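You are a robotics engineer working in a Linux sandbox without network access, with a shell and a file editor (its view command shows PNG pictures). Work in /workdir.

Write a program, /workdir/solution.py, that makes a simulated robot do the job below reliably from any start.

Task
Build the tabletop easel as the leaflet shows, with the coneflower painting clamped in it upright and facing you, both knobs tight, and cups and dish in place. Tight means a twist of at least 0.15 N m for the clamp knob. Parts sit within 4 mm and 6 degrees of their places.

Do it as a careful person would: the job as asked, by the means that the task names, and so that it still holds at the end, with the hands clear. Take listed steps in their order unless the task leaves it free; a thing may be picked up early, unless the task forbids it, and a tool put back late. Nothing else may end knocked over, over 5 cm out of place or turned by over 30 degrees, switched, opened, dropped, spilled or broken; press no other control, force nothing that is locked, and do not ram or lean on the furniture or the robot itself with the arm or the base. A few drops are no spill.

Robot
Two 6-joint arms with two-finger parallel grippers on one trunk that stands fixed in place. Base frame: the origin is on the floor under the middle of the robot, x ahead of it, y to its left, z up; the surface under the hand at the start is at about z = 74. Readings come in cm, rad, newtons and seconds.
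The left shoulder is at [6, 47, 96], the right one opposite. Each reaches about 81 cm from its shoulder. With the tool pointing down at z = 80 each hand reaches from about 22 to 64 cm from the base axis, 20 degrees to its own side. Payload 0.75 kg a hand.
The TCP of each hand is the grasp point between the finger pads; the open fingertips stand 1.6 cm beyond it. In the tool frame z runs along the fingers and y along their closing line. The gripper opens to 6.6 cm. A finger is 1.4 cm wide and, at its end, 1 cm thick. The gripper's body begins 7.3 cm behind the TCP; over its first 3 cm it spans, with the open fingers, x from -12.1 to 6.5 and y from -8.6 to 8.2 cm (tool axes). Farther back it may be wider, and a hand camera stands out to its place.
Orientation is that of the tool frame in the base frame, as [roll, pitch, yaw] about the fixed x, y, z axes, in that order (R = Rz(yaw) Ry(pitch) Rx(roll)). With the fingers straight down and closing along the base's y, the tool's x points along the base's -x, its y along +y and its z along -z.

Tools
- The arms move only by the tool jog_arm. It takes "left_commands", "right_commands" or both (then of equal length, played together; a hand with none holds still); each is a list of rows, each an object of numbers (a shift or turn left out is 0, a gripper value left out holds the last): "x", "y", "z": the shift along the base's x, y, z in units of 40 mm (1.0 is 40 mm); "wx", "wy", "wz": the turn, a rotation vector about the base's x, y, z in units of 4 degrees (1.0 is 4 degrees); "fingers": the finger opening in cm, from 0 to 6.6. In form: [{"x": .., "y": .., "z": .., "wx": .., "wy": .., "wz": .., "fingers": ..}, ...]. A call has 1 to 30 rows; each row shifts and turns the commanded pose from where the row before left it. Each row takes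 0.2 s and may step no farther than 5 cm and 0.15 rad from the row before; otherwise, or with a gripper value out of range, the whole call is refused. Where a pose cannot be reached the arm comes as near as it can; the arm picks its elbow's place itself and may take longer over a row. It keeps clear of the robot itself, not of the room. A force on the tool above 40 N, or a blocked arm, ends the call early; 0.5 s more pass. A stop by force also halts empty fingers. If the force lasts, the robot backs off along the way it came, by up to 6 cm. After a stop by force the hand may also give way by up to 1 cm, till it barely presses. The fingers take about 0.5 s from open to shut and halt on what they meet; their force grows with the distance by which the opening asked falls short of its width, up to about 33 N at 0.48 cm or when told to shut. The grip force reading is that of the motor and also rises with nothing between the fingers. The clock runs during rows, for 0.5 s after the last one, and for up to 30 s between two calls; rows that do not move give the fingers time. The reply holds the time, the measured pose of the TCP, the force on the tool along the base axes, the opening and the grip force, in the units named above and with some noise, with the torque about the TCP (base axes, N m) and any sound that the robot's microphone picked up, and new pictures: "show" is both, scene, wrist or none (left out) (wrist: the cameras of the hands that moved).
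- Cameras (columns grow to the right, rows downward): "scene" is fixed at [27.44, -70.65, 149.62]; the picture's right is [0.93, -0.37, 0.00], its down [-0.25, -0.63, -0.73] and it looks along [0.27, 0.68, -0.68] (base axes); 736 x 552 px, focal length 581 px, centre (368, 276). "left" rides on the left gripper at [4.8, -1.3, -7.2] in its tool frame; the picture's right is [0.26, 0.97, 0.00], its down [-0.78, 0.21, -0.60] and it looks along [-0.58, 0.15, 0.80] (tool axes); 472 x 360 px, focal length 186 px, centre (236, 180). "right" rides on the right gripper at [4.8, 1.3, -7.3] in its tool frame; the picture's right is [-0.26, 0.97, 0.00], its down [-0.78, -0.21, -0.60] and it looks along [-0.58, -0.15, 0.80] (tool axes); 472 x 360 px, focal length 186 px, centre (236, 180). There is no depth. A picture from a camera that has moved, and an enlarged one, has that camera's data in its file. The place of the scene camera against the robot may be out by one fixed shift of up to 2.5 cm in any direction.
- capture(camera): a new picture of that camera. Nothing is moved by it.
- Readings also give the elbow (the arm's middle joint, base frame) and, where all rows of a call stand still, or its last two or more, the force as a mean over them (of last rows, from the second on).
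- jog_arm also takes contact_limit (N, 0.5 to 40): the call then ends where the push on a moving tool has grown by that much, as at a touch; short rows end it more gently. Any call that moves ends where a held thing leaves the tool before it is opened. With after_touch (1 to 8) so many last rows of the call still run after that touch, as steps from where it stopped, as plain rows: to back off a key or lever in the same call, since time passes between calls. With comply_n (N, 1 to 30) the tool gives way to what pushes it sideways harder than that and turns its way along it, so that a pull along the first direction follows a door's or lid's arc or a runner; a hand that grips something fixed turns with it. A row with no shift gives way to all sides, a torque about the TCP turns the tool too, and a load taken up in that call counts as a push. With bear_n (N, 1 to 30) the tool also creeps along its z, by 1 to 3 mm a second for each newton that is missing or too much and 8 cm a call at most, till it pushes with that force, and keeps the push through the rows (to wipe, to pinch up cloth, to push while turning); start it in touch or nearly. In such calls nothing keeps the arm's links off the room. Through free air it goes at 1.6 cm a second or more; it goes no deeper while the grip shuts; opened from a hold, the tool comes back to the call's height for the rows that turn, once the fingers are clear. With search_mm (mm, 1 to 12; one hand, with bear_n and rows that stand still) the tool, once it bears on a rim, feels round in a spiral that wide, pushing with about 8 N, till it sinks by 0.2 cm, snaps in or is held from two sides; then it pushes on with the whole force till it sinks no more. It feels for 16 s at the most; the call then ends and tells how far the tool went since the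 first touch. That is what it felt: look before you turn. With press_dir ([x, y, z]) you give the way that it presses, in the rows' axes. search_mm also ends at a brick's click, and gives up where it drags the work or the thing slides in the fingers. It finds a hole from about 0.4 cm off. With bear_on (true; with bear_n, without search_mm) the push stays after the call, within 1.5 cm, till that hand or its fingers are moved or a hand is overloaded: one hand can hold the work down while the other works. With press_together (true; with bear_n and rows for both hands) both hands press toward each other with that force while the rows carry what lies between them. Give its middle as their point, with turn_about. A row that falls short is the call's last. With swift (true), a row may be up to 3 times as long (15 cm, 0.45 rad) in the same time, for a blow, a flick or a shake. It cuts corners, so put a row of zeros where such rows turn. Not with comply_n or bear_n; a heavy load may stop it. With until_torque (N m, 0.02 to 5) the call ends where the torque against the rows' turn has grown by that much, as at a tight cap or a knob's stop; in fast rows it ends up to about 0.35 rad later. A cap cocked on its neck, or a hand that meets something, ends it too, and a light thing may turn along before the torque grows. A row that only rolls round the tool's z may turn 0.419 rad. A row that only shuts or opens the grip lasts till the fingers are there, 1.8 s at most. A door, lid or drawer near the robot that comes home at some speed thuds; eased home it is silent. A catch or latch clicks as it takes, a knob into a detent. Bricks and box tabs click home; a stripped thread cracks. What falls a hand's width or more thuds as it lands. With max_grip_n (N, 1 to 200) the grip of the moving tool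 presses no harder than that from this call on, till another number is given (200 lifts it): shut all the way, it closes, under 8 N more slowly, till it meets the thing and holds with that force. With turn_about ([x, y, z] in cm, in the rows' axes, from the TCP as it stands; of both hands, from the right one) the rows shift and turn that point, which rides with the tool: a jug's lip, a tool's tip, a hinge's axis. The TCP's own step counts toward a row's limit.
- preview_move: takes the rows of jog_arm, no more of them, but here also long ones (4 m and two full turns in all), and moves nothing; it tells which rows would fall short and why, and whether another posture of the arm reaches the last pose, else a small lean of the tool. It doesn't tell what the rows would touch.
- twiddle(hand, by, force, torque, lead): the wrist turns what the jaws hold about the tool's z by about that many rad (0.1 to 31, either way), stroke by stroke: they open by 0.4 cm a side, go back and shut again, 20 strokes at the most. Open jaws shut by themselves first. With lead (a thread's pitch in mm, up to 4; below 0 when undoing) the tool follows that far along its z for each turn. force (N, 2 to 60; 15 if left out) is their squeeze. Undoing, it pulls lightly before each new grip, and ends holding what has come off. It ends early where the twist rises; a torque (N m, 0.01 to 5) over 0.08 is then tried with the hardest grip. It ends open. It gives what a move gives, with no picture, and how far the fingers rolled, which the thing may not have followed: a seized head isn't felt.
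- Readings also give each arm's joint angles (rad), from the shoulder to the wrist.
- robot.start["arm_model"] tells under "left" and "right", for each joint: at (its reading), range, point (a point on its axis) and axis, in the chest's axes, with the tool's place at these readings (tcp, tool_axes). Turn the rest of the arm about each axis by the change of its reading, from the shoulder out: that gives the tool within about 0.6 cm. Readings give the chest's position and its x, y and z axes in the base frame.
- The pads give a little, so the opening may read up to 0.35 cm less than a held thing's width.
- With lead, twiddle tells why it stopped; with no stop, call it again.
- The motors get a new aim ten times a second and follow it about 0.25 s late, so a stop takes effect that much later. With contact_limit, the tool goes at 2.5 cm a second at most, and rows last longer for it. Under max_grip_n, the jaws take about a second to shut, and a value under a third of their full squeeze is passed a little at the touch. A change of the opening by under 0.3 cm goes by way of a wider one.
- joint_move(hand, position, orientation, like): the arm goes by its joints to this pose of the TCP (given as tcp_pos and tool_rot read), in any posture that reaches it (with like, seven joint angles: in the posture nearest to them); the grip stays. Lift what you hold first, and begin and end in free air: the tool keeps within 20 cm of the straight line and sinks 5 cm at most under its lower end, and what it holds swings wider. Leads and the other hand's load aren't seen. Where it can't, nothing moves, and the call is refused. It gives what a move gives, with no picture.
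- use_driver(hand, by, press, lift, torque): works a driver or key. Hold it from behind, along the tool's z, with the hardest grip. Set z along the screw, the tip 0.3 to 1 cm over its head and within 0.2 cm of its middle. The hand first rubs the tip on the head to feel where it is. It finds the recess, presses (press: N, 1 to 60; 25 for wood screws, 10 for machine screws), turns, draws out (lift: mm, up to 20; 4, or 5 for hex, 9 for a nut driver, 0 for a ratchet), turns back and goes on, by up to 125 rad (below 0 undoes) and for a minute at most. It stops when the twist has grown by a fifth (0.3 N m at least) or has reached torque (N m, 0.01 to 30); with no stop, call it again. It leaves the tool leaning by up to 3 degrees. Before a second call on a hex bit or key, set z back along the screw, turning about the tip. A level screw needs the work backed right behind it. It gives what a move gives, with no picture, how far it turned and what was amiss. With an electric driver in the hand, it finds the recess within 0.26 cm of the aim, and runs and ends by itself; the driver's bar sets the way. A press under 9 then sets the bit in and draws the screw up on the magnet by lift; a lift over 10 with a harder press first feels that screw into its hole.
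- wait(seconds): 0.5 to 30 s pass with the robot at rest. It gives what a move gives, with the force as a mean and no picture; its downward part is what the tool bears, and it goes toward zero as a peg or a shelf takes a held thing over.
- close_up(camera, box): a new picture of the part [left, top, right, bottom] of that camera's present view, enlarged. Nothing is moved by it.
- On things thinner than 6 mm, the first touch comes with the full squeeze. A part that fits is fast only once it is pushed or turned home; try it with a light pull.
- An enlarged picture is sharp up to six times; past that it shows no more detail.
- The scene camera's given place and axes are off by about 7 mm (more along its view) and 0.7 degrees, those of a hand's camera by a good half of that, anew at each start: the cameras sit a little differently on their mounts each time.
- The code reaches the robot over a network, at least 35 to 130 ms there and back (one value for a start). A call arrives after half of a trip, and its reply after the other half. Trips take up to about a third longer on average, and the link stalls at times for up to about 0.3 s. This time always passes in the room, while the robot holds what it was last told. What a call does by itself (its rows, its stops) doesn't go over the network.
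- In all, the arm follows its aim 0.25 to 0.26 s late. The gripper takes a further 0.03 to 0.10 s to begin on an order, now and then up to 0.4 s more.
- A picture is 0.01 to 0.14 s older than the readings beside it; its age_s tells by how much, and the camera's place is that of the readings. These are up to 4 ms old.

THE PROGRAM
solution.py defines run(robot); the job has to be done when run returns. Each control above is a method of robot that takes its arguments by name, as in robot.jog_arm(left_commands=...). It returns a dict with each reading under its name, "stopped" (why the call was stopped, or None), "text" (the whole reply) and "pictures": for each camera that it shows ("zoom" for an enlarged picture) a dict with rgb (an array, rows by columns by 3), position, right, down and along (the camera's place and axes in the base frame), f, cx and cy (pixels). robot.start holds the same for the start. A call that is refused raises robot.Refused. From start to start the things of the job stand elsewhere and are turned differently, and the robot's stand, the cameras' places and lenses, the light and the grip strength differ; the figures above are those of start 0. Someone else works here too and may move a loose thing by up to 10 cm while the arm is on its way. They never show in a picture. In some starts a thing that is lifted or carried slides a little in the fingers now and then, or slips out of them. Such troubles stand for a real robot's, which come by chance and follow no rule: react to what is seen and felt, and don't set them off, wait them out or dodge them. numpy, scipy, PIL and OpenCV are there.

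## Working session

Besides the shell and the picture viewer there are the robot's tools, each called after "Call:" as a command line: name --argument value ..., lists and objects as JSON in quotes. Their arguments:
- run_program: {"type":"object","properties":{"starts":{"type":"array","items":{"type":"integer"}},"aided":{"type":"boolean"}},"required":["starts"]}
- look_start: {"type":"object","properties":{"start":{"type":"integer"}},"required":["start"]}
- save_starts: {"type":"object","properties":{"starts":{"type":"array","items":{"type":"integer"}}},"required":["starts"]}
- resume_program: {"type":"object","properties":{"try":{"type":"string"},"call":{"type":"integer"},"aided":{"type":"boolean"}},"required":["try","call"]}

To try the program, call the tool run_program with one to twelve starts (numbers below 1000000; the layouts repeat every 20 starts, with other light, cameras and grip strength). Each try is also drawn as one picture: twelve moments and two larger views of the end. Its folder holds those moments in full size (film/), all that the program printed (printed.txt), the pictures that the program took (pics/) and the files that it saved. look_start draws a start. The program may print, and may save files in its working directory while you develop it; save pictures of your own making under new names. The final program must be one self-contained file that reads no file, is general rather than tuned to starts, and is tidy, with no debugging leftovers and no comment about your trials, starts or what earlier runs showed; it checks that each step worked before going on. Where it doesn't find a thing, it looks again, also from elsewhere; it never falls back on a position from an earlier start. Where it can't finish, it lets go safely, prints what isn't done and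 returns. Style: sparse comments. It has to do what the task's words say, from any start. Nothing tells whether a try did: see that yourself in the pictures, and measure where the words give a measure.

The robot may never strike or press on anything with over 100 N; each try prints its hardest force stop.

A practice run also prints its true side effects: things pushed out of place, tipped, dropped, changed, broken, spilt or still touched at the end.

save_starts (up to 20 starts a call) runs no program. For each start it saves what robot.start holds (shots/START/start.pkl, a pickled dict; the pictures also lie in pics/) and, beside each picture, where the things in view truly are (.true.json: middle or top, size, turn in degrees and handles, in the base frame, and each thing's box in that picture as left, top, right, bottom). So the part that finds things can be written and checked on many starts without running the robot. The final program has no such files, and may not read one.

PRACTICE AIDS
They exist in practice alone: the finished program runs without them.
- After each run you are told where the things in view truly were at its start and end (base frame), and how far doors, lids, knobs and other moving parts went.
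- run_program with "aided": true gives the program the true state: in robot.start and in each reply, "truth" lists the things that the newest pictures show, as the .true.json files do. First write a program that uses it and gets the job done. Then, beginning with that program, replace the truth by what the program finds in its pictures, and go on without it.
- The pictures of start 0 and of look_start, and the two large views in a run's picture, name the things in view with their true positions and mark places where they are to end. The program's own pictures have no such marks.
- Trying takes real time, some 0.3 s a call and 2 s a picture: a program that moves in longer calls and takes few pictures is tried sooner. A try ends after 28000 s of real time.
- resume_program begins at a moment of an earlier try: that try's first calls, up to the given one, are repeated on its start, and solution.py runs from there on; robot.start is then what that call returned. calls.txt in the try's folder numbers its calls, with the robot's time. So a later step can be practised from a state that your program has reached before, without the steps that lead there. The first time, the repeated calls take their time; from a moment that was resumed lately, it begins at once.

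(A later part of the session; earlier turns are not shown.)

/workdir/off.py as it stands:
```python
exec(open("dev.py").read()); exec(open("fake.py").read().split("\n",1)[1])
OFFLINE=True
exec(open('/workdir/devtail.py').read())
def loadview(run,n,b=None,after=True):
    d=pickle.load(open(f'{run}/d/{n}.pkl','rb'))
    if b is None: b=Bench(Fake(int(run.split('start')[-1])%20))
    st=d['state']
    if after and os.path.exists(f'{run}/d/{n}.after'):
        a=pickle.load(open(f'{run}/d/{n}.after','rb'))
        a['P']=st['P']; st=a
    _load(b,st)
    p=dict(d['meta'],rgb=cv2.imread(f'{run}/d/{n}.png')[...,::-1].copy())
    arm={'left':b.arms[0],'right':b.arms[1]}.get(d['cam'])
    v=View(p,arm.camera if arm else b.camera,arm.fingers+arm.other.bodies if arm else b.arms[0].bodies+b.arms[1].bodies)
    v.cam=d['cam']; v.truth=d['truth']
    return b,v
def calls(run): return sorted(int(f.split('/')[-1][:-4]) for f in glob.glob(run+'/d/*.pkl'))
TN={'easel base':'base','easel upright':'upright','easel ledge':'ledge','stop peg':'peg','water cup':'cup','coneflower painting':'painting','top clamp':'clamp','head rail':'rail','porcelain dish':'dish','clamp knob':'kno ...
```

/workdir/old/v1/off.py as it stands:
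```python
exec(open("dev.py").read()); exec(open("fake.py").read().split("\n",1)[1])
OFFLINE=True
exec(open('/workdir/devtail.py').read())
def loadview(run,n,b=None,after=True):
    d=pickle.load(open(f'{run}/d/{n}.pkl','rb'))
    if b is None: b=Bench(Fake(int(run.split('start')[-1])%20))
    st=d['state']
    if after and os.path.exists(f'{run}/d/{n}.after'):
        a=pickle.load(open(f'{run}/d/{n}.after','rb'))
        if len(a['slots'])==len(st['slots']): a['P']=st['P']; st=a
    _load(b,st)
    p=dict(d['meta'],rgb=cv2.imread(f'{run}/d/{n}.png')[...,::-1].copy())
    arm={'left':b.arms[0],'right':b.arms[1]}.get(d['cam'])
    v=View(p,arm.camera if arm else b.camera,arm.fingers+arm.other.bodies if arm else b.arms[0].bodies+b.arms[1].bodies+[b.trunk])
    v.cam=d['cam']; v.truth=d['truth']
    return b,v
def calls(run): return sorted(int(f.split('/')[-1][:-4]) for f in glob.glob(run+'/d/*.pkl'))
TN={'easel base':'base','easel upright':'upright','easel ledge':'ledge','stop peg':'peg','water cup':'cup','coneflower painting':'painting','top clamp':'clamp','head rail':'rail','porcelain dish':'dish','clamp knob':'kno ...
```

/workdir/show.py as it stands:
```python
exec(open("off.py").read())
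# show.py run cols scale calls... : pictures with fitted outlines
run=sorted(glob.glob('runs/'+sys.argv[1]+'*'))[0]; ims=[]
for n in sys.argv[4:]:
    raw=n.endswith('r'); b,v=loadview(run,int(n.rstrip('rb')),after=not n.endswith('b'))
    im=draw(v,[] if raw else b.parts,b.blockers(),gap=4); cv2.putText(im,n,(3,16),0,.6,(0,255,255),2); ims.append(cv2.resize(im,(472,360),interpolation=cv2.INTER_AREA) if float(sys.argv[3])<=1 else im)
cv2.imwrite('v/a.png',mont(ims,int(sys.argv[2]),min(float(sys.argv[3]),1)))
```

```bash
cd /workdir; for s in 61 81 79 99 119 68 94 117 118 77; do echo "== $s"; grep -a "TRIAL\|VARIANT\|LIFTED\|MISHAP\|LAY\|SHOVE\|shoved\|gap .* for\|STOP\|deepened\|IN THE" runs/030_start$s/log.txt | cut -c1-130 | sed 's/  */ /g' | head -60; done
```

```text
== 61
40 99| TRIAL 0 at [10.64 29.25 0.19] up [-1. 0. 0.]
44 105| SHOVE painting 24.3 left 6.2 [10.63 29.24 0.2 9.85 31.71 0.2 ]
65 151| shoved to [ 9.92 31.8 0.21] [-1. 0. 0.]
65 151| SHOVE painting 21.2 left 6.2 [ 9.92 31.8 0.21 9.19 34.29 0.2 ]
82 187| shoved to [ 9.84 32.23 0.22] [-1. 0. 0.]
82 187| SHOVE painting 19.0 left 6.2 [ 9.84 32.23 0.22 9.14 34.74 0.2 ]
103 231| shoved to [ 9.16 34.77 0.2 ] [-1. 0. 0.]
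103 231| SHOVE painting 14.6 left 6.2 [ 9.16 34.77 0.2 8.5 37.29 0.2 ]
125 272| shoved to [ 8.43 37.31 0.21] [-1. -0. 0.]
125 272| SHOVE painting 10.2 left 3.6 [ 8.43 37.31 0.21 8.12 38.57 0.2 ]
142 294| shoved to [ 8.12 38.66 0.21] [-1. 0. 0.]
155 314| VARIANT 0 along 11.000000000027509 dir [ 0.2 -0.82 -0.53] at [ 8.14 38.68 0.19]
171 335| gap 0.40 for 0.40
174 337| LIFTED overlap 0.52
174 337| LAY 11.200127978740234
== 81
41 104| TRIAL 0 at [10.68 29.27 0.17] up [-1. 0. 0.]
45 110| SHOVE painting 24.3 left 6.2 [10.66 29.24 0.19 9.88 31.72 0.2 ]
57 142| shoved to [ 9.94 31.79 0.2 ] [-1. 0. 0.]
57 142| SHOVE painting 21.2 left 6.2 [ 9.94 31.79 0.2 9.23 34.29 0.2 ]
70 174| shoved to [ 9.4 34.21 0.21] [-1. 0. 0.]
70 174| SHOVE painting 16.7 left 6.2 [ 9.4 34.21 0.21 8.76 36.73 0.2 ]
86 205| shoved to [ 8.83 36.71 0.2 ] [-1. 0. 0.]
86 205| SHOVE painting 12.4 left 6.2 [ 8.83 36.71 0.2 8.22 39.23 0.2 ]
103 231| shoved to [ 8.28 39.24 0.2 ] [-1. 0. 0.]
116 250| VARIANT 1 along 11.000000000027509 dir [ 0.19 -0.83 -0.53] at [ 8.29 39.24 0.2 ]
131 269| gap 0.41 for 0.40
134 271| LIFTED overlap 0.66
134 271| LAY 11.301163902484934
== 79
40 90| TRIAL 0 at [ 2.31 46.82 -0.27] up [-0.99 0.01 -0.11]
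44 95| SHOVE painting 14.4 left 6.2 [ 2.34 46.84 -0.3 2.47 44.24 -0.02]
48 108| MISHAP the painting can be neither gripped nor pushed
58 144| TRIAL 1 at [ 4.55 51.42 -0.91] up [-1. -0. -0.]
62 152| MISHAP the painting can be neither gripped nor pushed
72 179| TRIAL 2 at [ 4.55 51.42 -0.91] up [-1. -0. -0.]
76 188| SHOVE painting 23.9 left 6.2 [ 4.56 51.43 -0.9 4.72 48.84 -0.9 ]
92 218| shoved to [ 4.66 48.78 -0.91] [-1. -0. -0.]
92 218| SHOVE painting 20.4 left 6.2 [ 4.66 48.78 -0.91 5.27 47.3 -0.91]
109 246| shoved to [ 4.37 47.62 -0.9 ] [-1. -0. -0.]
109 246| SHOVE painting 16.3 left 6.2 [ 4.37 47.62 -0.9 4.36 45.02 0.2 ]
125 275| shoved to [ 4.35 47.67 -0.9 ] [-1. -0. -0.]
125 275| MISHAP the painting can be neither gripped nor pushed
135 299| TRIAL 3 at [ 4.34 47.68 -0.89] up [-1. -0. -0.]
139 306| MISHAP the painting can be neither gripped nor pushed
149 328| TRIAL 4 at [ 4.35 47.69 -0.9 ] up [-1. -0. -0.]
153 336| MISHAP the painting can be neither gripped nor pushed
163 358| TRIAL 5 at [ 4.35 47.71 -0.91] up [-1. -0. -0.]
167 365| MISHAP the painting can be neither gripped nor pushed
177 392| TRIAL 6 at [ 4.34 47.68 -0.88] up [-1. -0. -0.]
181 400| MISHAP the painting can be neither gripped nor pushed
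191 422| TRIAL 7 at [ 4.35 47.69 -0.89] up [-1. -0. -0.]
195 430| MISHAP the painting can be neither gripped nor pushed
205 459| TRIAL 8 at [ 4.34 47.69 -0.89] up [-1. -0. -0.]
209 467| MISHAP the painting can be neither gripped nor pushed
219 497| TRIAL 9 at [ 4.35 47.72 -0.91] up [-1. -0. -0.]
223 504| MISHAP the painting can be neither gripped nor pushed
233 525| TRIAL 10 at [ 4.35 47.71 -0.89] up [-1. -0. -0.]
237 532| MISHAP the painting can be neither gripped nor pushed
247 554| TRIAL 11 at [ 4.36 47.74 -0.92] up [-1. -0. -0.]
251 561| MISHAP the painting can be neither gripped nor pushed
== 99
38 108| TRIAL 0 at [27.76 35.02 -0.87] up [-1. -0.03 -0.02]
42 115| MISHAP the painting has gone
65 190| TRIAL 1 at [-1.52 47.23 -0.3 ] up [-0.99 0.01 -0.11]
71 207| MISHAP the painting has gone
80 241| TRIAL 2 at [-3.48 45.59 0.13] up [-0.99 0.06 -0.1 ]
84 248| MISHAP the painting has gone
89 258| TRIAL 3 at [-3.13 46.21 -0.03] up [-0.99 -0.02 -0.11]
93 276| MISHAP the painting has gone
98 286| TRIAL 4 at [-4.65 43.36 0.82] up [-0.99 0.11 -0.1 ]
102 303| MISHAP the painting has gone
107 314| TRIAL 5 at [-2.35 45.05 0.36] up [-0.99 0.08 -0.1 ]
111 334| MISHAP the painting has gone
116 346| TRIAL 6 at [-0.39 49.39 -1. ] up [-0.99 0.01 -0.1 ]
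120 364| MISHAP the painting has gone
125 374| TRIAL 7 at [-4.31 44.95 0.32] up [-0.99 -0.09 -0.11]
129 390| MISHAP the painting has gone
134 403| TRIAL 8 at [-2.34 46.64 -0.15] up [-0.99 0.01 -0.11]
138 425| MISHAP the painting has gone
143 437| TRIAL 9 at [-3.39 46.41 -0.12] up [-0.99 -0.08 -0.1 ]
147 459| MISHAP the painting has gone
152 472| TRIAL 10 at [-0.43 49.35 -1. ] up [-0.99 0.02 -0.1 ]
156 494| MISHAP the painting has gone
161 506| TRIAL 11 at [-5.57 42.5 1.08] up [-0.99 -0.03 -0.12]
165 527| MISHAP no way was found to bring the painting to its place
== 119
38 87| TRIAL 0 at [ 2.34 46.86 -0.27] up [-0.99 0. -0.1 ]
42 92| SHOVE painting 14.4 left 6.2 [ 2.34 46.87 -0.28 2.47 44.27 -0.01]
60 126| shoved to [ 2.49 44.28 -0.07] [-0.99 0. -0.14]
60 126| SHOVE painting 12.2 left 6.2 [ 2.49 44.28 -0.07 5.09 44.41 -0.12]
77 160| shoved to [ 5.17 44.63 -0.06] [-0.99 0. -0.13]
77 160| SHOVE painting 11.7 left 3.6 [ 5.17 44.63 -0.06 6.47 44.68 -0.15]
96 192| shoved to [ 6.44 44.76 -0.08] [-0.99 0. -0.13]
96 192| SHOVE painting 10.0 left 6.2 [ 6.44 44.76 -0.08 6.55 42.16 0.2 ]
113 223| shoved to [ 6.48 42.24 0.24] [-0.99 0. -0.15]
113 223| SHOVE painting 8.6 left 6.2 [ 6.48 42.24 0.24 6.58 39.64 0.2 ]
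128 248| shoved to [ 6.68 39.88 0.21] [-1. -0. -0.]
140 264| VARIANT 2 along 11.000000000055278 dir [ 0.04 -0.85 -0.53] at [ 6.68 39.89 0.2 ]
157 285| gap 0.31 for 0.40
160 287| LIFTED overlap 2.09
160 287| LAY inf
== 68
40 95| TRIAL 0 at [ 2.48 44.02 -0.02] up [-1. 0.09 -0.03]
44 100| SHOVE painting 20.9 left 6.2 [ 2.49 44.02 0. 4.96 43.22 0.08]
57 144| STOP stopped in row 12 (left hand): the force on the tool passed its limit at 45 N (the readings are from after the stop);
57 144| MISHAP stopped in row 12 (left hand): the force on the tool passed its limit at 45 N (the readings are from after the stop
66 150| TRIAL 1 at [ 4.11 43.41 0.26] up [-0.99 0.1 -0.03]
70 161| SHOVE painting 20.3 left 6.2 [ 4.19 43.62 0.08 6.67 42.84 0.13]
87 194| shoved to [ 6.87 43.08 0.23] [-0.99 0.11 -0.03]
87 194| SHOVE painting 14.4 left 3.6 [ 6.87 43.08 0.23 6.53 41.82 0.2 ]
104 221| shoved to [ 6.6 42.02 0.26] [-0.99 0.12 -0.03]
104 221| SHOVE painting 11.3 left 3.6 [ 6.6 42.02 0.26 5.34 42.34 0.22]
122 251| shoved to [ 5.39 42.57 0.2 ] [-0.99 0.11 -0.03]
122 251| SHOVE painting 9.7 left 6.2 [ 5.39 42.57 0.2 4.72 40.05 0.2 ]
138 275| shoved to [ 4.7 40.32 0.21] [-1. 0. -0.]
138 275| SHOVE painting 8.5 left 3.6 [ 4.7 40.32 0.21 4.36 39.07 0.2 ]
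155 297| shoved to [ 4.37 39.08 0.21] [-1. 0. -0.]
169 314| VARIANT 0 along 15.999999999983999 dir [-0.21 -0.82 -0.53] at [ 4.38 39.09 0.2 ]
185 335| gap 0.34 for 0.40
188 337| LIFTED overlap 1.75
188 337| LAY 0.9832794902584062
199 352| TRIAL 2 at [ 5.92 38.31 0.19] up [-1. -0. -0.]
206 364| VARIANT 1 along 15.999999999983999 dir [ 0.01 -0.85 -0.53] at [ 5.91 38.32 0.19]
221 384| gap 0.40 for 0.40
224 386| LIFTED overlap 1.82
224 386| LAY 1.0212096272335822
235 400| TRIAL 3 at [ 6.11 38.09 0.19] up [-1. -0. -0.]
242 414| VARIANT 2 along 15.999999999983999 dir [ 0.03 -0.85 -0.53] at [ 6.11 38.09 0.2 ]
258 435| gap 0.38 for 0.40
261 436| LIFTED overlap 1.77
261 436| LAY 1.023092717975821
272 451| TRIAL 4 at [ 6.12 36.81 0.4 ] up [-1. 0. 0.]
283 467| VARIANT 0 along 15.999999999983999 dir [ 0.02 -0.85 -0.53] at [ 6.2 37.76 0.2 ]
298 487| gap 0.39 for 0.40
301 489| LIFTED overlap 1.84
301 489| LAY 1.0246120468534483
312 504| TRIAL 5 at [ 6.19 37.45 0.2 ] up [-1. -0. -0.]
319 518| VARIANT 1 along 15.999999999983999 dir [ 0.02 -0.85 -0.53] at [ 6.21 37.47 0.19]
334 537| gap 0.37 for 0.40
337 539| LIFTED overlap 1.95
337 539| LAY 1.0273766797172947
348 555| TRIAL 6 at [ 6.13 38.29 0.19] up [-1. -0. -0.]
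355 571| VARIANT 2 along 15.999999999983999 dir [ 0.03 -0.85 -0.53] at [ 6.13 38.3 0.2 ]
372 593| gap 0.36 for 0.40
375 595| LIFTED overlap 1.93
375 595| LAY 1.0274699062143204
386 610| TRIAL 7 at [ 6.13 37.88 0.19] up [-1. -0. -0.]
393 624| VARIANT 0 along 15.999999999983999 dir [ 0.02 -0.85 -0.53] at [ 6.13 37.89 0.2 ]
408 643| gap 0.33 for 0.40
411 645| LIFTED overlap 1.97
411 645| LAY 1.0294679738793975
422 660| TRIAL 8 at [ 6.08 38.1 0.2 ] up [-1. -0. -0.]
429 674| VARIANT 1 along 15.999999999983999 dir [ 0.01 -0.85 -0.53] at [ 6.08 38.1 0.2 ]
448 698| gap 0.37 for 0.40
451 700| LIFTED overlap 1.95
451 700| LAY 1.0263809546401597
462 715| TRIAL 9 at [ 6.26 38.12 0.2 ] up [-1. -0. -0.]
469 728| VARIANT 2 along 15.999999999983999 dir [ 0.03 -0.85 -0.53] at [ 6.27 38.13 0.2 ]
485 748| gap 0.41 for 0.40
488 750| LIFTED overlap 1.75
488 750| LAY 1.0184511828472118
499 765| TRIAL 10 at [ 6.12 38.12 0.2 ] up [-1. -0. -0.]
== 94
38 91| TRIAL 0 at [ 5.12 43.17 0.14] up [-0.99 0.11 0.01]
42 96| SHOVE painting 14.8 left 6.2 [ 5.05 43.2 0.22 5.28 40.61 0.2 ]
60 138| shoved to [ 5.36 40.47 0.2 ] [-1. 0. 0.]
60 138| SHOVE painting 11.9 left 6.2 [ 5.36 40.47 0.2 5.59 37.88 0.2 ]
72 159| shoved to [ 5.55 38.07 0.2 ] [-1. -0. 0.]
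84 179| VARIANT 1 along 15.999999999983999 dir [ 0.08 -0.84 -0.53] at [ 5.54 38.08 0.21]
99 199| gap 0.33 for 0.40
101 201| LIFTED overlap 1.25
101 201| LAY 10.946548734715089
== 117
38 84| TRIAL 0 at [-0.46 42.9 0.08] up [-0.99 -0.07 -0.08]
42 89| SHOVE painting 10.7 left 6.2 [-0.49 42.83 0.15 1.47 41.12 0.2 ]
61 119| shoved to [ 1.66 41.3 0.19] [-1. -0. -0.]
74 136| VARIANT 2 along 15.99999999999819 dir [ 0.64 -0.55 -0.53] at [ 1.66 41.29 0.2 ]
91 160| gap 0.32 for 0.40
94 162| LIFTED overlap 1.75
94 162| LAY 1.0015521050150933
104 179| TRIAL 1 at [ 5.95 36.52 0.19] up [-1. 0.01 0. ]
115 194| VARIANT 0 along 15.99999999999819 dir [ 0.01 -0.85 -0.53] at [ 5.93 37.21 0.21]
130 215| gap 0.42 for 0.40
133 217| LIFTED overlap 1.72
133 217| LAY 0.9341529062858903
143 232| TRIAL 2 at [ 5.91 36.63 0.29] up [-1. 0.01 -0. ]
154 247| VARIANT 1 along 15.99999999999819 dir [-0.01 -0.85 -0.53] at [ 5.96 37.43 0.22]
170 269| gap 0.40 for 0.40
173 271| LIFTED overlap 1.85
173 271| LAY 0.9383879423295328
183 286| TRIAL 3 at [ 5.96 36.5 0.23] up [-1. 0.01 -0. ]
194 298| VARIANT 2 along 15.99999999999819 dir [-0.03 -0.85 -0.53] at [ 5.98 37.22 0.22]
209 318| gap 0.34 for 0.40
212 320| LIFTED overlap 1.90
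212 320| LAY 0.9381981311454567
222 335| TRIAL 4 at [ 6.03 37.86 0.21] up [-1. 0. 0.]
229 347| VARIANT 0 along 15.99999999999819 dir [-0.01 -0.85 -0.53] at [ 6.01 37.84 0.22]
244 367| gap 0.41 for 0.40
247 369| LIFTED overlap 1.76
247 369| LAY 0.9346625719373183
257 384| TRIAL 5 at [ 5.94 36.52 0.24] up [-1. 0.01 -0. ]
268 398| VARIANT 1 along 15.99999999999819 dir [-0.02 -0.85 -0.53] at [ 5.98 37.26 0.22]
283 418| gap 0.41 for 0.40
286 420| LIFTED overlap 1.74
286 420| LAY 0.9336802595167151
296 435| TRIAL 6 at [ 5.92 37.91 0.21] up [-1. 0. 0.]
303 447| VARIANT 2 along 15.99999999999819 dir [-0.03 -0.85 -0.53] at [ 5.92 37.9 0.21]
322 472| gap 0.36 for 0.40
325 474| LIFTED overlap 1.87
325 474| LAY 0.9369176998451101
335 489| TRIAL 7 at [ 5.93 36.56 0.24] up [-1. 0.01 -0. ]
346 503| VARIANT 0 along 15.99999999999819 dir [-0.01 -0.85 -0.53] at [ 5.95 37.3 0.22]
361 524| gap 0.42 for 0.40
364 526| LIFTED overlap 1.80
364 526| LAY 0.9379935381927624
374 541| TRIAL 8 at [ 5.78 37.73 0.21] up [-1. 0. 0.]
381 556| VARIANT 1 along 15.99999999999819 dir [-0.02 -0.85 -0.53] at [ 5.77 37.72 0.22]
397 577| gap 0.36 for 0.40
400 579| LIFTED overlap 1.82
400 579| LAY 0.9335828226250859
410 594| TRIAL 9 at [ 5.85 38.45 0.2 ] up [-1. 0. 0.]
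417 608| VARIANT 2 along 15.99999999999819 dir [-0.02 -0.85 -0.53] at [ 5.83 38.43 0.22]
434 631| gap 0.34 for 0.40
437 633| LIFTED overlap 1.66
437 633| LAY 0.9311060805140667
447 648| TRIAL 10 at [ 5.96 36.71 0.36] up [-1. 0. -0.]
458 663| VARIANT 0 along 15.99999999999819 dir [-0.02 -0.85 -0.53] at [ 6.05 37.59 0.22]
473 683| gap 0.37 for 0.40
476 685| LIFTED overlap 1.80
476 685| LAY 0.9350002883635182
486 700| TRIAL 11 at [ 5.81 37.93 0.21] up [-1. 0. 0.]
493 712| VARIANT 1 along 15.99999999999819 dir [-0.02 -0.85 -0.53] at [ 5.8 37.92 0.22]
509 734| gap 0.31 for 0.40
== 118
42 105| TRIAL 0 at [ 4.82 46.03 -0.26] up [-1. -0.09 0.01]
46 110| SHOVE painting 11.6 left 6.2 [ 4.77 45.96 -0.17 4.45 43.38 0.08]
64 145| shoved to [ 4.42 43.45 0.07] [-0.99 -0.11 0.02]
64 145| SHOVE painting 10.2 left 6.2 [ 4.42 43.45 0.07 4.1 40.87 0.2 ]
77 171| shoved to [ 4.03 40.79 0.22] [-1. -0. 0.]
77 171| SHOVE painting 9.0 left 6.2 [ 4.03 40.79 0.22 3.7 38.21 0.2 ]
92 197| shoved to [ 3.7 38.22 0.22] [-1. -0. 0.]
107 219| VARIANT 2 along 15.99999999999819 dir [-0.11 -0.84 -0.53] at [ 3.69 38.22 0.22]
124 242| gap 0.31 for 0.40
127 244| LIFTED overlap 2.01
127 244| LAY 1.4829381850454741
139 262| TRIAL 1 at [ 6.05 38.23 0.21] up [-1. -0. 0.]
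147 284| VARIANT 0 along 15.99999999999819 dir [-0.02 -0.85 -0.53] at [ 6.05 38.22 0.22]
164 307| gap 0.34 for 0.40
167 309| LIFTED overlap 2.04
167 309| LAY 1.4795881434673783
179 328| TRIAL 2 at [ 5.89 36.72 0.44] up [-1. 0.02 -0. ]
186 340| VARIANT 1 along 18.30182271669312 dir [-0.23 -0.82 -0.53] at [ 6.03 37.21 0.2 ]
193 353| STOP stopped in row 7 (left hand): the force on the tool passed its limit at 40 N (the readings are from after the stop);
193 353| MISHAP stopped in row 7 (left hand): the force on the tool passed its limit at 40 N (the readings are from after the stop
202 359| TRIAL 3 at [ 6.01 37.21 0.2 ] up [-1. -0. 0.]
209 373| VARIANT 2 along 15.99999999999819 dir [-0.01 -0.85 -0.53] at [ 6.02 37.21 0.2 ]
226 396| gap 0.29 for 0.40
229 398| LIFTED overlap 1.98
229 398| LAY 1.0140159417022239
240 414| TRIAL 4 at [ 5.82 38.21 0.2 ] up [-1. -0. 0.]
247 432| VARIANT 0 along 15.99999999999819 dir [-0.02 -0.85 -0.53] at [ 5.83 38.21 0.2 ]
263 453| gap 0.35 for 0.40
266 455| LIFTED overlap 1.84
266 455| LAY 1.014258908211022
277 471| TRIAL 5 at [ 5.86 38.28 0.21] up [-1. -0. 0.]
284 488| VARIANT 1 along 15.99999999999819 dir [-0.01 -0.85 -0.53] at [ 5.87 38.29 0.2 ]
299 508| gap 0.40 for 0.40
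302 510| LIFTED overlap 1.77
302 510| LAY 1.0175138089944746
313 526| TRIAL 6 at [ 5.76 38.28 0.2 ] up [-1. -0. 0.]
320 545| VARIANT 2 along 15.99999999999819 dir [-0.01 -0.85 -0.53] at [ 5.77 38.28 0.2 ]
336 566| gap 0.32 for 0.40
339 568| LIFTED overlap 1.85
339 568| LAY 1.0174968349669278
350 584| TRIAL 7 at [ 5.81 36.79 0.43] up [-1. 0.02 -0. ]
357 598| VARIANT 0 along 18.30182271669312 dir [-0.24 -0.81 -0.53] at [ 5.93 37.28 0.2 ]
363 609| STOP stopped in row 5 (left hand): the arm was blocked (hand on something outside); the commanded pose is now the measure
363 609| MISHAP stopped in row 5 (left hand): the arm was blocked (hand on something outside); the commanded pose is now the measu
372 616| TRIAL 8 at [ 5.92 37.28 0.2 ] up [-1. -0. -0.]
379 633| VARIANT 1 along 15.99999999999819 dir [-0.02 -0.85 -0.53] at [ 5.94 37.28 0.2 ]
395 654| gap 0.37 for 0.40
398 656| LIFTED overlap 1.78
398 656| LAY 1.0160824082333715
409 672| TRIAL 9 at [ 5.93 36.76 0.38] up [-1. -0. -0.]
416 686| VARIANT 2 along 15.99999999999819 dir [-0.01 -0.85 -0.53] at [ 6.03 36.96 0.2 ]
432 708| gap 0.37 for 0.40
435 710| LIFTED overlap 1.89
435 710| LAY 1.018729021306684
446 726| TRIAL 10 at [ 5.95 37.75 0.21] up [-1. -0. 0.]
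453 743| VARIANT 0 along 15.99999999999819 dir [-0.01 -0.85 -0.53] at [ 5.96 37.77 0.2 ]
468 763| gap 0.37 for 0.40
471 765| LIFTED overlap 1.84
471 765| LAY 1.016292166511624
482 781| TRIAL 11 at [ 5.75 37.87 0.2 ] up [-1. -0. 0.]
== 77
42 105| TRIAL 0 at [-0.44 42.92 0.03] up [-0.99 -0.07 -0.08]
46 110| SHOVE painting 10.7 left 6.2 [-0.49 42.83 0.13 1.47 41.12 0.2 ]
59 133| shoved to [ 1.59 41.26 0.19] [-1. -0. -0.]
73 150| VARIANT 0 along 15.99999999999819 dir [ 0.64 -0.55 -0.53] at [ 1.6 41.24 0.2 ]
90 177| gap 0.30 for 0.40
93 179| LIFTED overlap 1.84
93 179| LAY 1.0002727247770395
104 196| TRIAL 1 at [ 5.92 38.98 0.21] up [-1. -0. 0.]
111 212| VARIANT 1 along 15.99999999999819 dir [ 0.08 -0.84 -0.53] at [ 5.93 39. 0.2 ]
127 235| gap 0.45 for 0.40
130 237| LIFTED overlap 0.75
130 237| LAY 0.9135519410100779
141 252| TRIAL 2 at [ 5.9 36.46 0.18] up [-1. 0.01 0. ]
152 270| VARIANT 2 along 15.99999999999819 dir [-0.02 -0.85 -0.53] at [ 5.91 37.17 0.22]
169 293| gap 0.37 for 0.40
172 295| LIFTED overlap 2.03
172 295| LAY 0.9401197984829976
183 310| TRIAL 3 at [ 5.46 38.57 0.2 ] up [-1. -0. 0.]
190 324| VARIANT 0 along 15.99999999999819 dir [-0.01 -0.85 -0.53] at [ 5.47 38.57 0.21]
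208 348| gap 0.38 for 0.40
211 350| LIFTED overlap 1.75
211 350| LAY 0.9329562293655878
222 365| TRIAL 4 at [ 5.61 38.95 0.2 ] up [-1. -0. 0.]
226 374| SHOVE painting 8.4 left 3.6 [ 5.58 38.94 0.22 5.58 37.64 0.2 ]
247 407| shoved to [ 5.59 37. 0.22] [-1. -0. 0.]
261 424| VARIANT 1 along 15.99999999999819 dir [-0. -0.85 -0.53] at [ 5.59 37.01 0.21]
276 445| gap 0.40 for 0.40
279 447| LIFTED overlap 1.87
279 447| LAY 0.9374334405473363
290 462| TRIAL 5 at [ 5.82 38.66 0.21] up [-1. -0. 0.]
297 476| VARIANT 2 along 15.99999999999819 dir [-0.01 -0.85 -0.53] at [ 5.82 38.66 0.21]
313 498| gap 0.38 for 0.40
316 500| LIFTED overlap 1.95
316 500| LAY 0.9378075636551919
327 515| TRIAL 6 at [ 5.73 38.95 0.21] up [-1. -0. 0.]
334 531| VARIANT 0 along 15.99999999999819 dir [-0.04 -0.85 -0.53] at [ 5.72 38.94 0.22]
351 555| gap 0.37 for 0.40
354 557| LIFTED overlap 1.82
354 557| LAY 0.999631871365434
365 572| TRIAL 7 at [ 6.27 39.11 0.21] up [-1. 0. 0.]
369 585| SHOVE painting 8.5 left 3.6 [ 6.27 39.1 0.23 6.35 37.81 0.2 ]
387 618| shoved to [ 6.35 37.23 0.22] [-1. -0. 0.]
401 637| VARIANT 1 along 15.99999999999819 dir [ 0.05 -0.85 -0.53] at [ 6.35 37.23 0.22]
416 658| gap 0.40 for 0.40
419 660| LIFTED overlap 1.77
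419 660| LAY 0.9315524933788022
430 675| TRIAL 8 at [ 5.84 38.41 0.21] up [-1. 0. 0.]
437 689| VARIANT 2 along 15.99999999999819 dir [-0.03 -0.85 -0.53] at [ 5.85 38.41 0.21]
456 716| gap 0.33 for 0.40
459 718| LIFTED overlap 2.07
459 718| LAY 0.9409215146885286
470 733| TRIAL 9 at [ 5.7 38.62 0.21] up [-1. 0. 0.]
477 746| VARIANT 0 along 15.99999999999819 dir [-0.03 -0.85 -0.53] at [ 5.7 38.62 0.22]
493 769| gap 0.38 for 0.40
496 771| LIFTED overlap 1.83
496 771| LAY 0.9346950684709567
507 786| TRIAL 10 at [ 5.38 38.49 0.2 ] up [-1. 0. 0.]
```

```bash
cd /workdir; W=150 ./lg2.sh 030_start99 0 90 | head -120; cat lg2.sh; ls runs/030_start99 runs/030_start99/film
```

```text
38 108| TRIAL 0 at [27.76 35.02 -0.87] up [-1. -0.03 -0.02]
42 115| MISHAP the painting has gone
65 190| TRIAL 1 at [-1.52 47.23 -0.3 ] up [-0.99 0.01 -0.11]
71 207| MISHAP the painting has gone
80 241| TRIAL 2 at [-3.48 45.59 0.13] up [-0.99 0.06 -0.1 ]
84 248| MISHAP the painting has gone
89 258| TRIAL 3 at [-3.13 46.21 -0.03] up [-0.99 -0.02 -0.11]
#!/bin/bash
# lg2.sh RUNDIR from to [pattern]: condensed log between call numbers
awk -v a=${2:-0} -v b=${3:-99999} '$1+0>=a && $1+0<=b' /workdir/runs/$1/log.txt | grep -v '|   fit .*[0-9] *[0-9.]*s$\|CHECKPOINT\||     [a-z]* [0-9]\|^  \|^Trace\|^$\|^During' | grep "${4:-.}" | sed 's/  */ /g; s/np.float64//g' | cut -c1-${W:-140}
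runs/030_start99:
calls.txt
ck_seen.pkl
d
film
film.png
log.txt
moves.txt
pics
printed.txt
solution.py

runs/030_start99/film:
00_0s.png
01_13s.png
02_67s.png
03_85s.png
04_108s.png
05_155s.png
06_190s.png
07_241s.png
08_303s.png
09_364s.png
10_459s.png
11_541s.png
```

View /workdir/runs/030_start99/film.png

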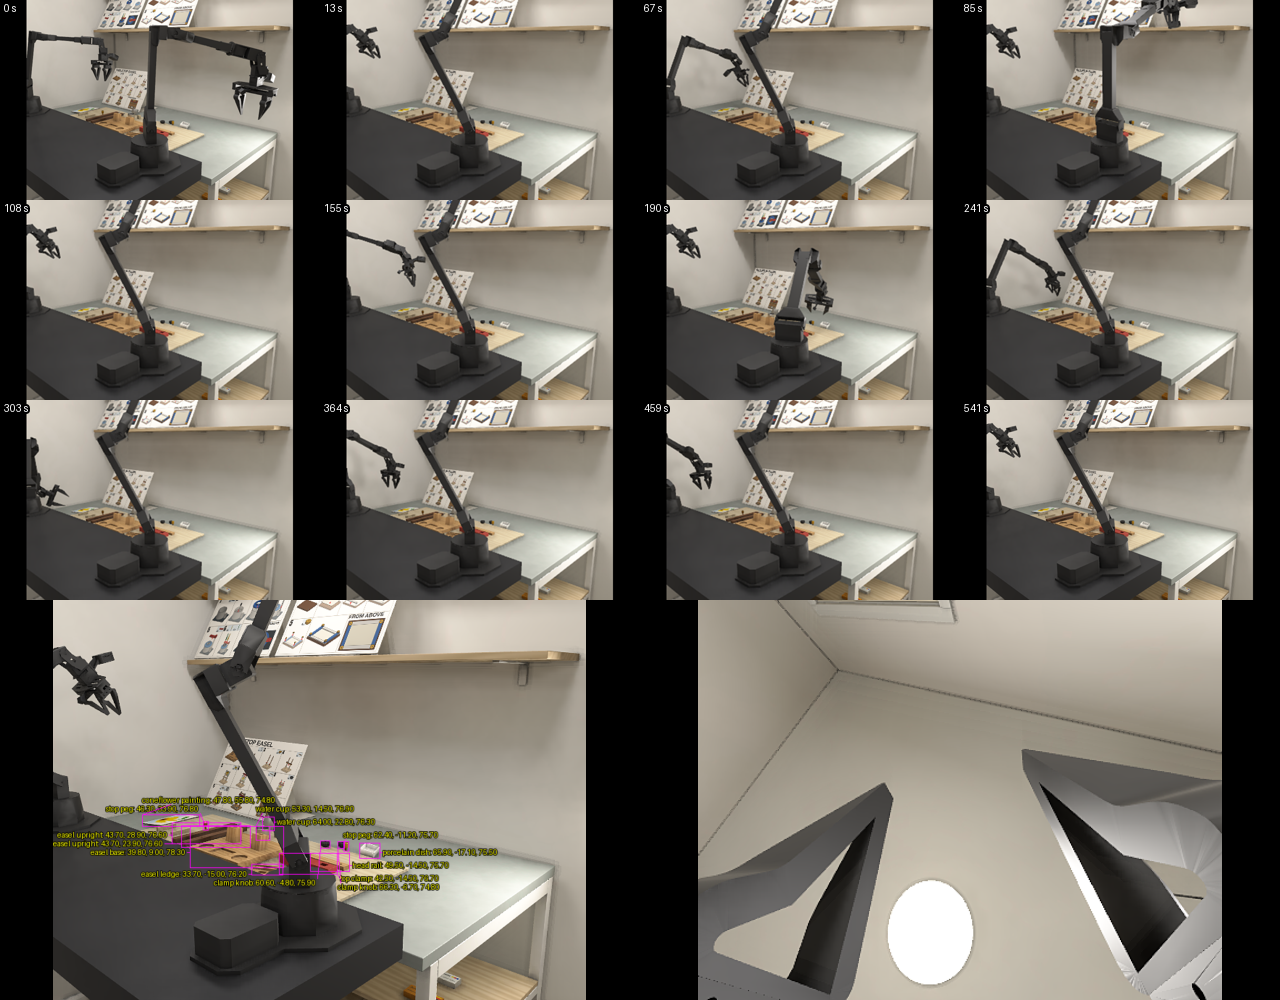

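```bash
cd /workdir; awk '$1+0<=81' runs/030_start99/log.txt | grep -a "painting\|TRIAL\|MISHAP\|board\|many" | cut -c1-120 | sed 's/  */ /g' | head -70; python show.py 030_start99 3 0.8 41 42 66 69 70 71
```

```text
3 7| fit [3] board+rests 0.56 n336 moved 0.00 0.0 0.12s
6 13| fit [5] board+rests 0.39 n357 moved 0.00 0.0 0.26s
6 13| fit [6] board+rests 0.42 n500 moved 0.00 0.0 0.05s
6 13| fit [5, 6] painting 0.68 n93 moved 0.14 2.2 0.07s
6 13| painting 0.44 177 0.62 31 [-1. -0.03 -0.02] [78.9 45.1 74.2] 0
6 13| fit [5, 6] painting 0.66 n110 moved 0.29 4.4 0.08s
6 13| painting 0.39 199 0.58 25 [-1. -0.07 0.03] [79.9 50.1 74.1] 0
6 13| fit [5, 6] painting 0.41 n89 moved 0.28 1.8 0.08s
6 13| painting 0.30 173 0.35 -17 [-1. 0. 0.03] [83.9 55. 74.1] 0
6 13| fit [5, 6] painting 0.42 n112 moved 0.33 1.1 0.08s
6 13| painting 0.49 205 0.38 -14 [-1. -0. -0.] [80.1 49.9 74.2] 0
6 13| fit [5, 6] painting 0.64 n94 moved 0.24 1.8 0.05s
6 13| painting 0.55 167 0.59 23 [-1. -0. -0.] [79.1 45.1 74.2] 0
14 52| fit [14] many 0.28 n654 moved 0.00 0.0 REJECT 0.54s
16 56| fit [16] many 0.35 n648 moved 0.17 0.5 0.57s
18 67| fit [18] many 0.19 n655 moved 0.00 0.0 REJECT 0.29s
20 71| fit [20] many 0.23 n470 moved 0.00 0.0 REJECT 0.25s
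30 89| fit [30] many 0.37 n681 moved 0.05 0.2 0.50s
32 94| fit [32] many 0.39 n948 moved 0.04 0.2 0.43s
34 97| fit [34] many 0.25 n399 moved 0.00 0.0 REJECT 0.26s
36 100| fit [36] many 0.32 n430 moved 0.00 0.0 REJECT 0.31s
38 108| TRIAL 0 at [27.76 35.02 -0.87] up [-1. -0.03 -0.02]
40 115| fit [40] many 0.24 n106 moved 0.00 0.0 REJECT 0.16s
42 115| fit [41, 42] painting 0.23 n451 moved 0.00 0.0 REJECT 0.35s
42 115| painting 1.00 686 0.18 -187 [-1. -0.03 -0.02] [79. 45.1 74.2] 0
42 115| fit [41, 42, 40] painting 0.34 n200 moved 0.42 5.7 0.17s
42 115| painting 0.13 332 0.28 -57 [-1. -0.04 0.06] [82.8 31. 74.5] 0
42 115| fit [41, 42, 40] painting 0.23 n524 moved 0.00 0.0 REJECT 0.26s
42 115| painting 0.13 825 0.15 -244 [-1. -0.03 -0.02] [79. 45.1 74.2] 0
42 115| fit [41, 42, 40] painting 0.32 n152 moved 0.31 2.4 0.19s
42 115| painting 0.17 254 0.28 -43 [-1. -0.04 -0.01] [84.4 30.5 74.4] 0
42 115| fit [41, 42, 40] painting 0.37 n501 moved 1.13 7.9 0.27s
42 115| painting 0.17 799 0.32 -107 [-0.99 -0.04 -0.15] [79.3 45.3 74.5] 0
42 115| MISHAP the painting has gone
47 127| fit [46] many 0.37 n907 moved 0.02 0.0 0.17s
47 127| fit [47] many 0.48 n1230 moved 0.01 0.0 0.18s
47 127| fit [46, 47] painting 0.62 n113 moved 0.23 3.6 0.10s
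47 127| painting 0.26 197 0.53 15 [-0.98 0.2 -0.07] [49. 54.2 75.6] 0
47 127| fit [46, 47] painting 0.76 n138 moved 0.35 2.4 0.11s
47 127| painting 0.29 252 0.70 63 [-0.99 0.01 -0.11] [49.7 57.3 74.8] 0
47 127| fit [46, 47] painting 0.56 n122 moved 0.33 2.0 0.10s
47 127| painting 0.21 221 0.46 2 [-0.99 -0.14 0.09] [46.3 55.5 75.4] 0
49 155| fit [49] many 0.24 n830 moved 0.00 0.0 REJECT 0.36s
53 163| fit [53] many 0.27 n443 moved 0.00 0.0 REJECT 0.28s
57 170| fit [57] many 0.22 n430 moved 0.00 0.0 REJECT 0.21s
63 190| fit [63] many 0.22 n342 moved 0.00 0.0 REJECT 0.22s
65 190| TRIAL 1 at [-1.52 47.23 -0.3 ] up [-0.99 0.01 -0.11]
69 207| fit [69] many 0.26 n285 moved 0.00 0.0 REJECT 0.50s
71 207| fit [70, 71] painting 0.44 n520 moved 0.48 4.8 0.62s
71 207| painting 1.00 993 0.41 -39 [-0.99 -0. -0.11] [49.7 57.4 74.8] 0
71 207| fit [70, 71, 69] painting 0.51 n570 moved 0.39 3.8 0.34s
71 207| painting 0.18 1024 0.48 27 [-1. -0.04 -0.08] [54.4 55.6 75.3] 0
71 207| fit [70, 71, 69] painting 0.40 n613 moved 0.12 3.1 0.30s
71 207| painting 0.14 1162 0.36 -104 [-0.99 0.13 -0.02] [51.2 58.1 74.9] 0
71 207| fit [70, 71, 69] painting 0.51 n552 moved 0.97 7.7 0.24s
71 207| painting 0.12 992 0.47 20 [-1. 0.03 0.08] [53.4 56.1 75.2] 0
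71 207| fit [70, 71, 69] painting 0.40 n621 moved 0.52 5.4 0.26s
71 207| painting 0.18 1176 0.38 -78 [-0.99 -0.01 -0.11] [49.7 57.4 74.8] 0
71 207| fit [70, 71, 69] painting 0.46 n578 moved 0.67 6.3 0.16s
71 207| painting 0.17 1052 0.42 -30 [-0.99 -0.01 -0.11] [54.2 55.7 75.3] 0
71 207| fit [70, 71, 69] painting 0.47 n595 moved 0.29 1.7 0.16s
71 207| painting 0.16 1043 0.41 -45 [-0.99 -0.17 0.02] [50.7 54.7 75.6] 0
71 207| fit [70, 71, 69] painting 0.42 n610 moved 0.25 4.0 0.15s
71 207| painting 0.13 1142 0.37 -87 [-0.99 -0.13 0.03] [51. 58.2 74.9] 0
71 207| fit [70, 71, 69] painting 0.52 n566 moved 0.50 7.0 0.16s
71 207| painting 0.13 1034 0.50 53 [-0.99 0.04 0.11] [53.5 55.8 75.5] 0
71 207| fit [70, 71, 69] painting 0.40 n621 moved 0.51 5.3 0.16s
71 207| painting 0.17 1181 0.38 -85 [-0.99 -0.01 -0.11] [49.7 57.4 74.8] 0
71 207| MISHAP the painting has gone
76 220| fit [75] many 0.46 n586 moved 0.00 0.0 0.07sTraceback (most recent call last):
  File "/workdir/show.py", line 5, in <module>
    raw=n.endswith('r'); b,v=loadview(run,int(n.rstrip('rb')),after=not n.endswith('b'))
                             ~~~~~~~~^^^^^^^^^^^^^^^^^^^^^^^^^^^^^^^^^^^^^^^^^^^^^^^^^^^
  File "<string>", line 5, in loadview
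FileNotFoundError: [Errno 2] No such file or directory: 'runs/030_start99/d/66.pkl'
```

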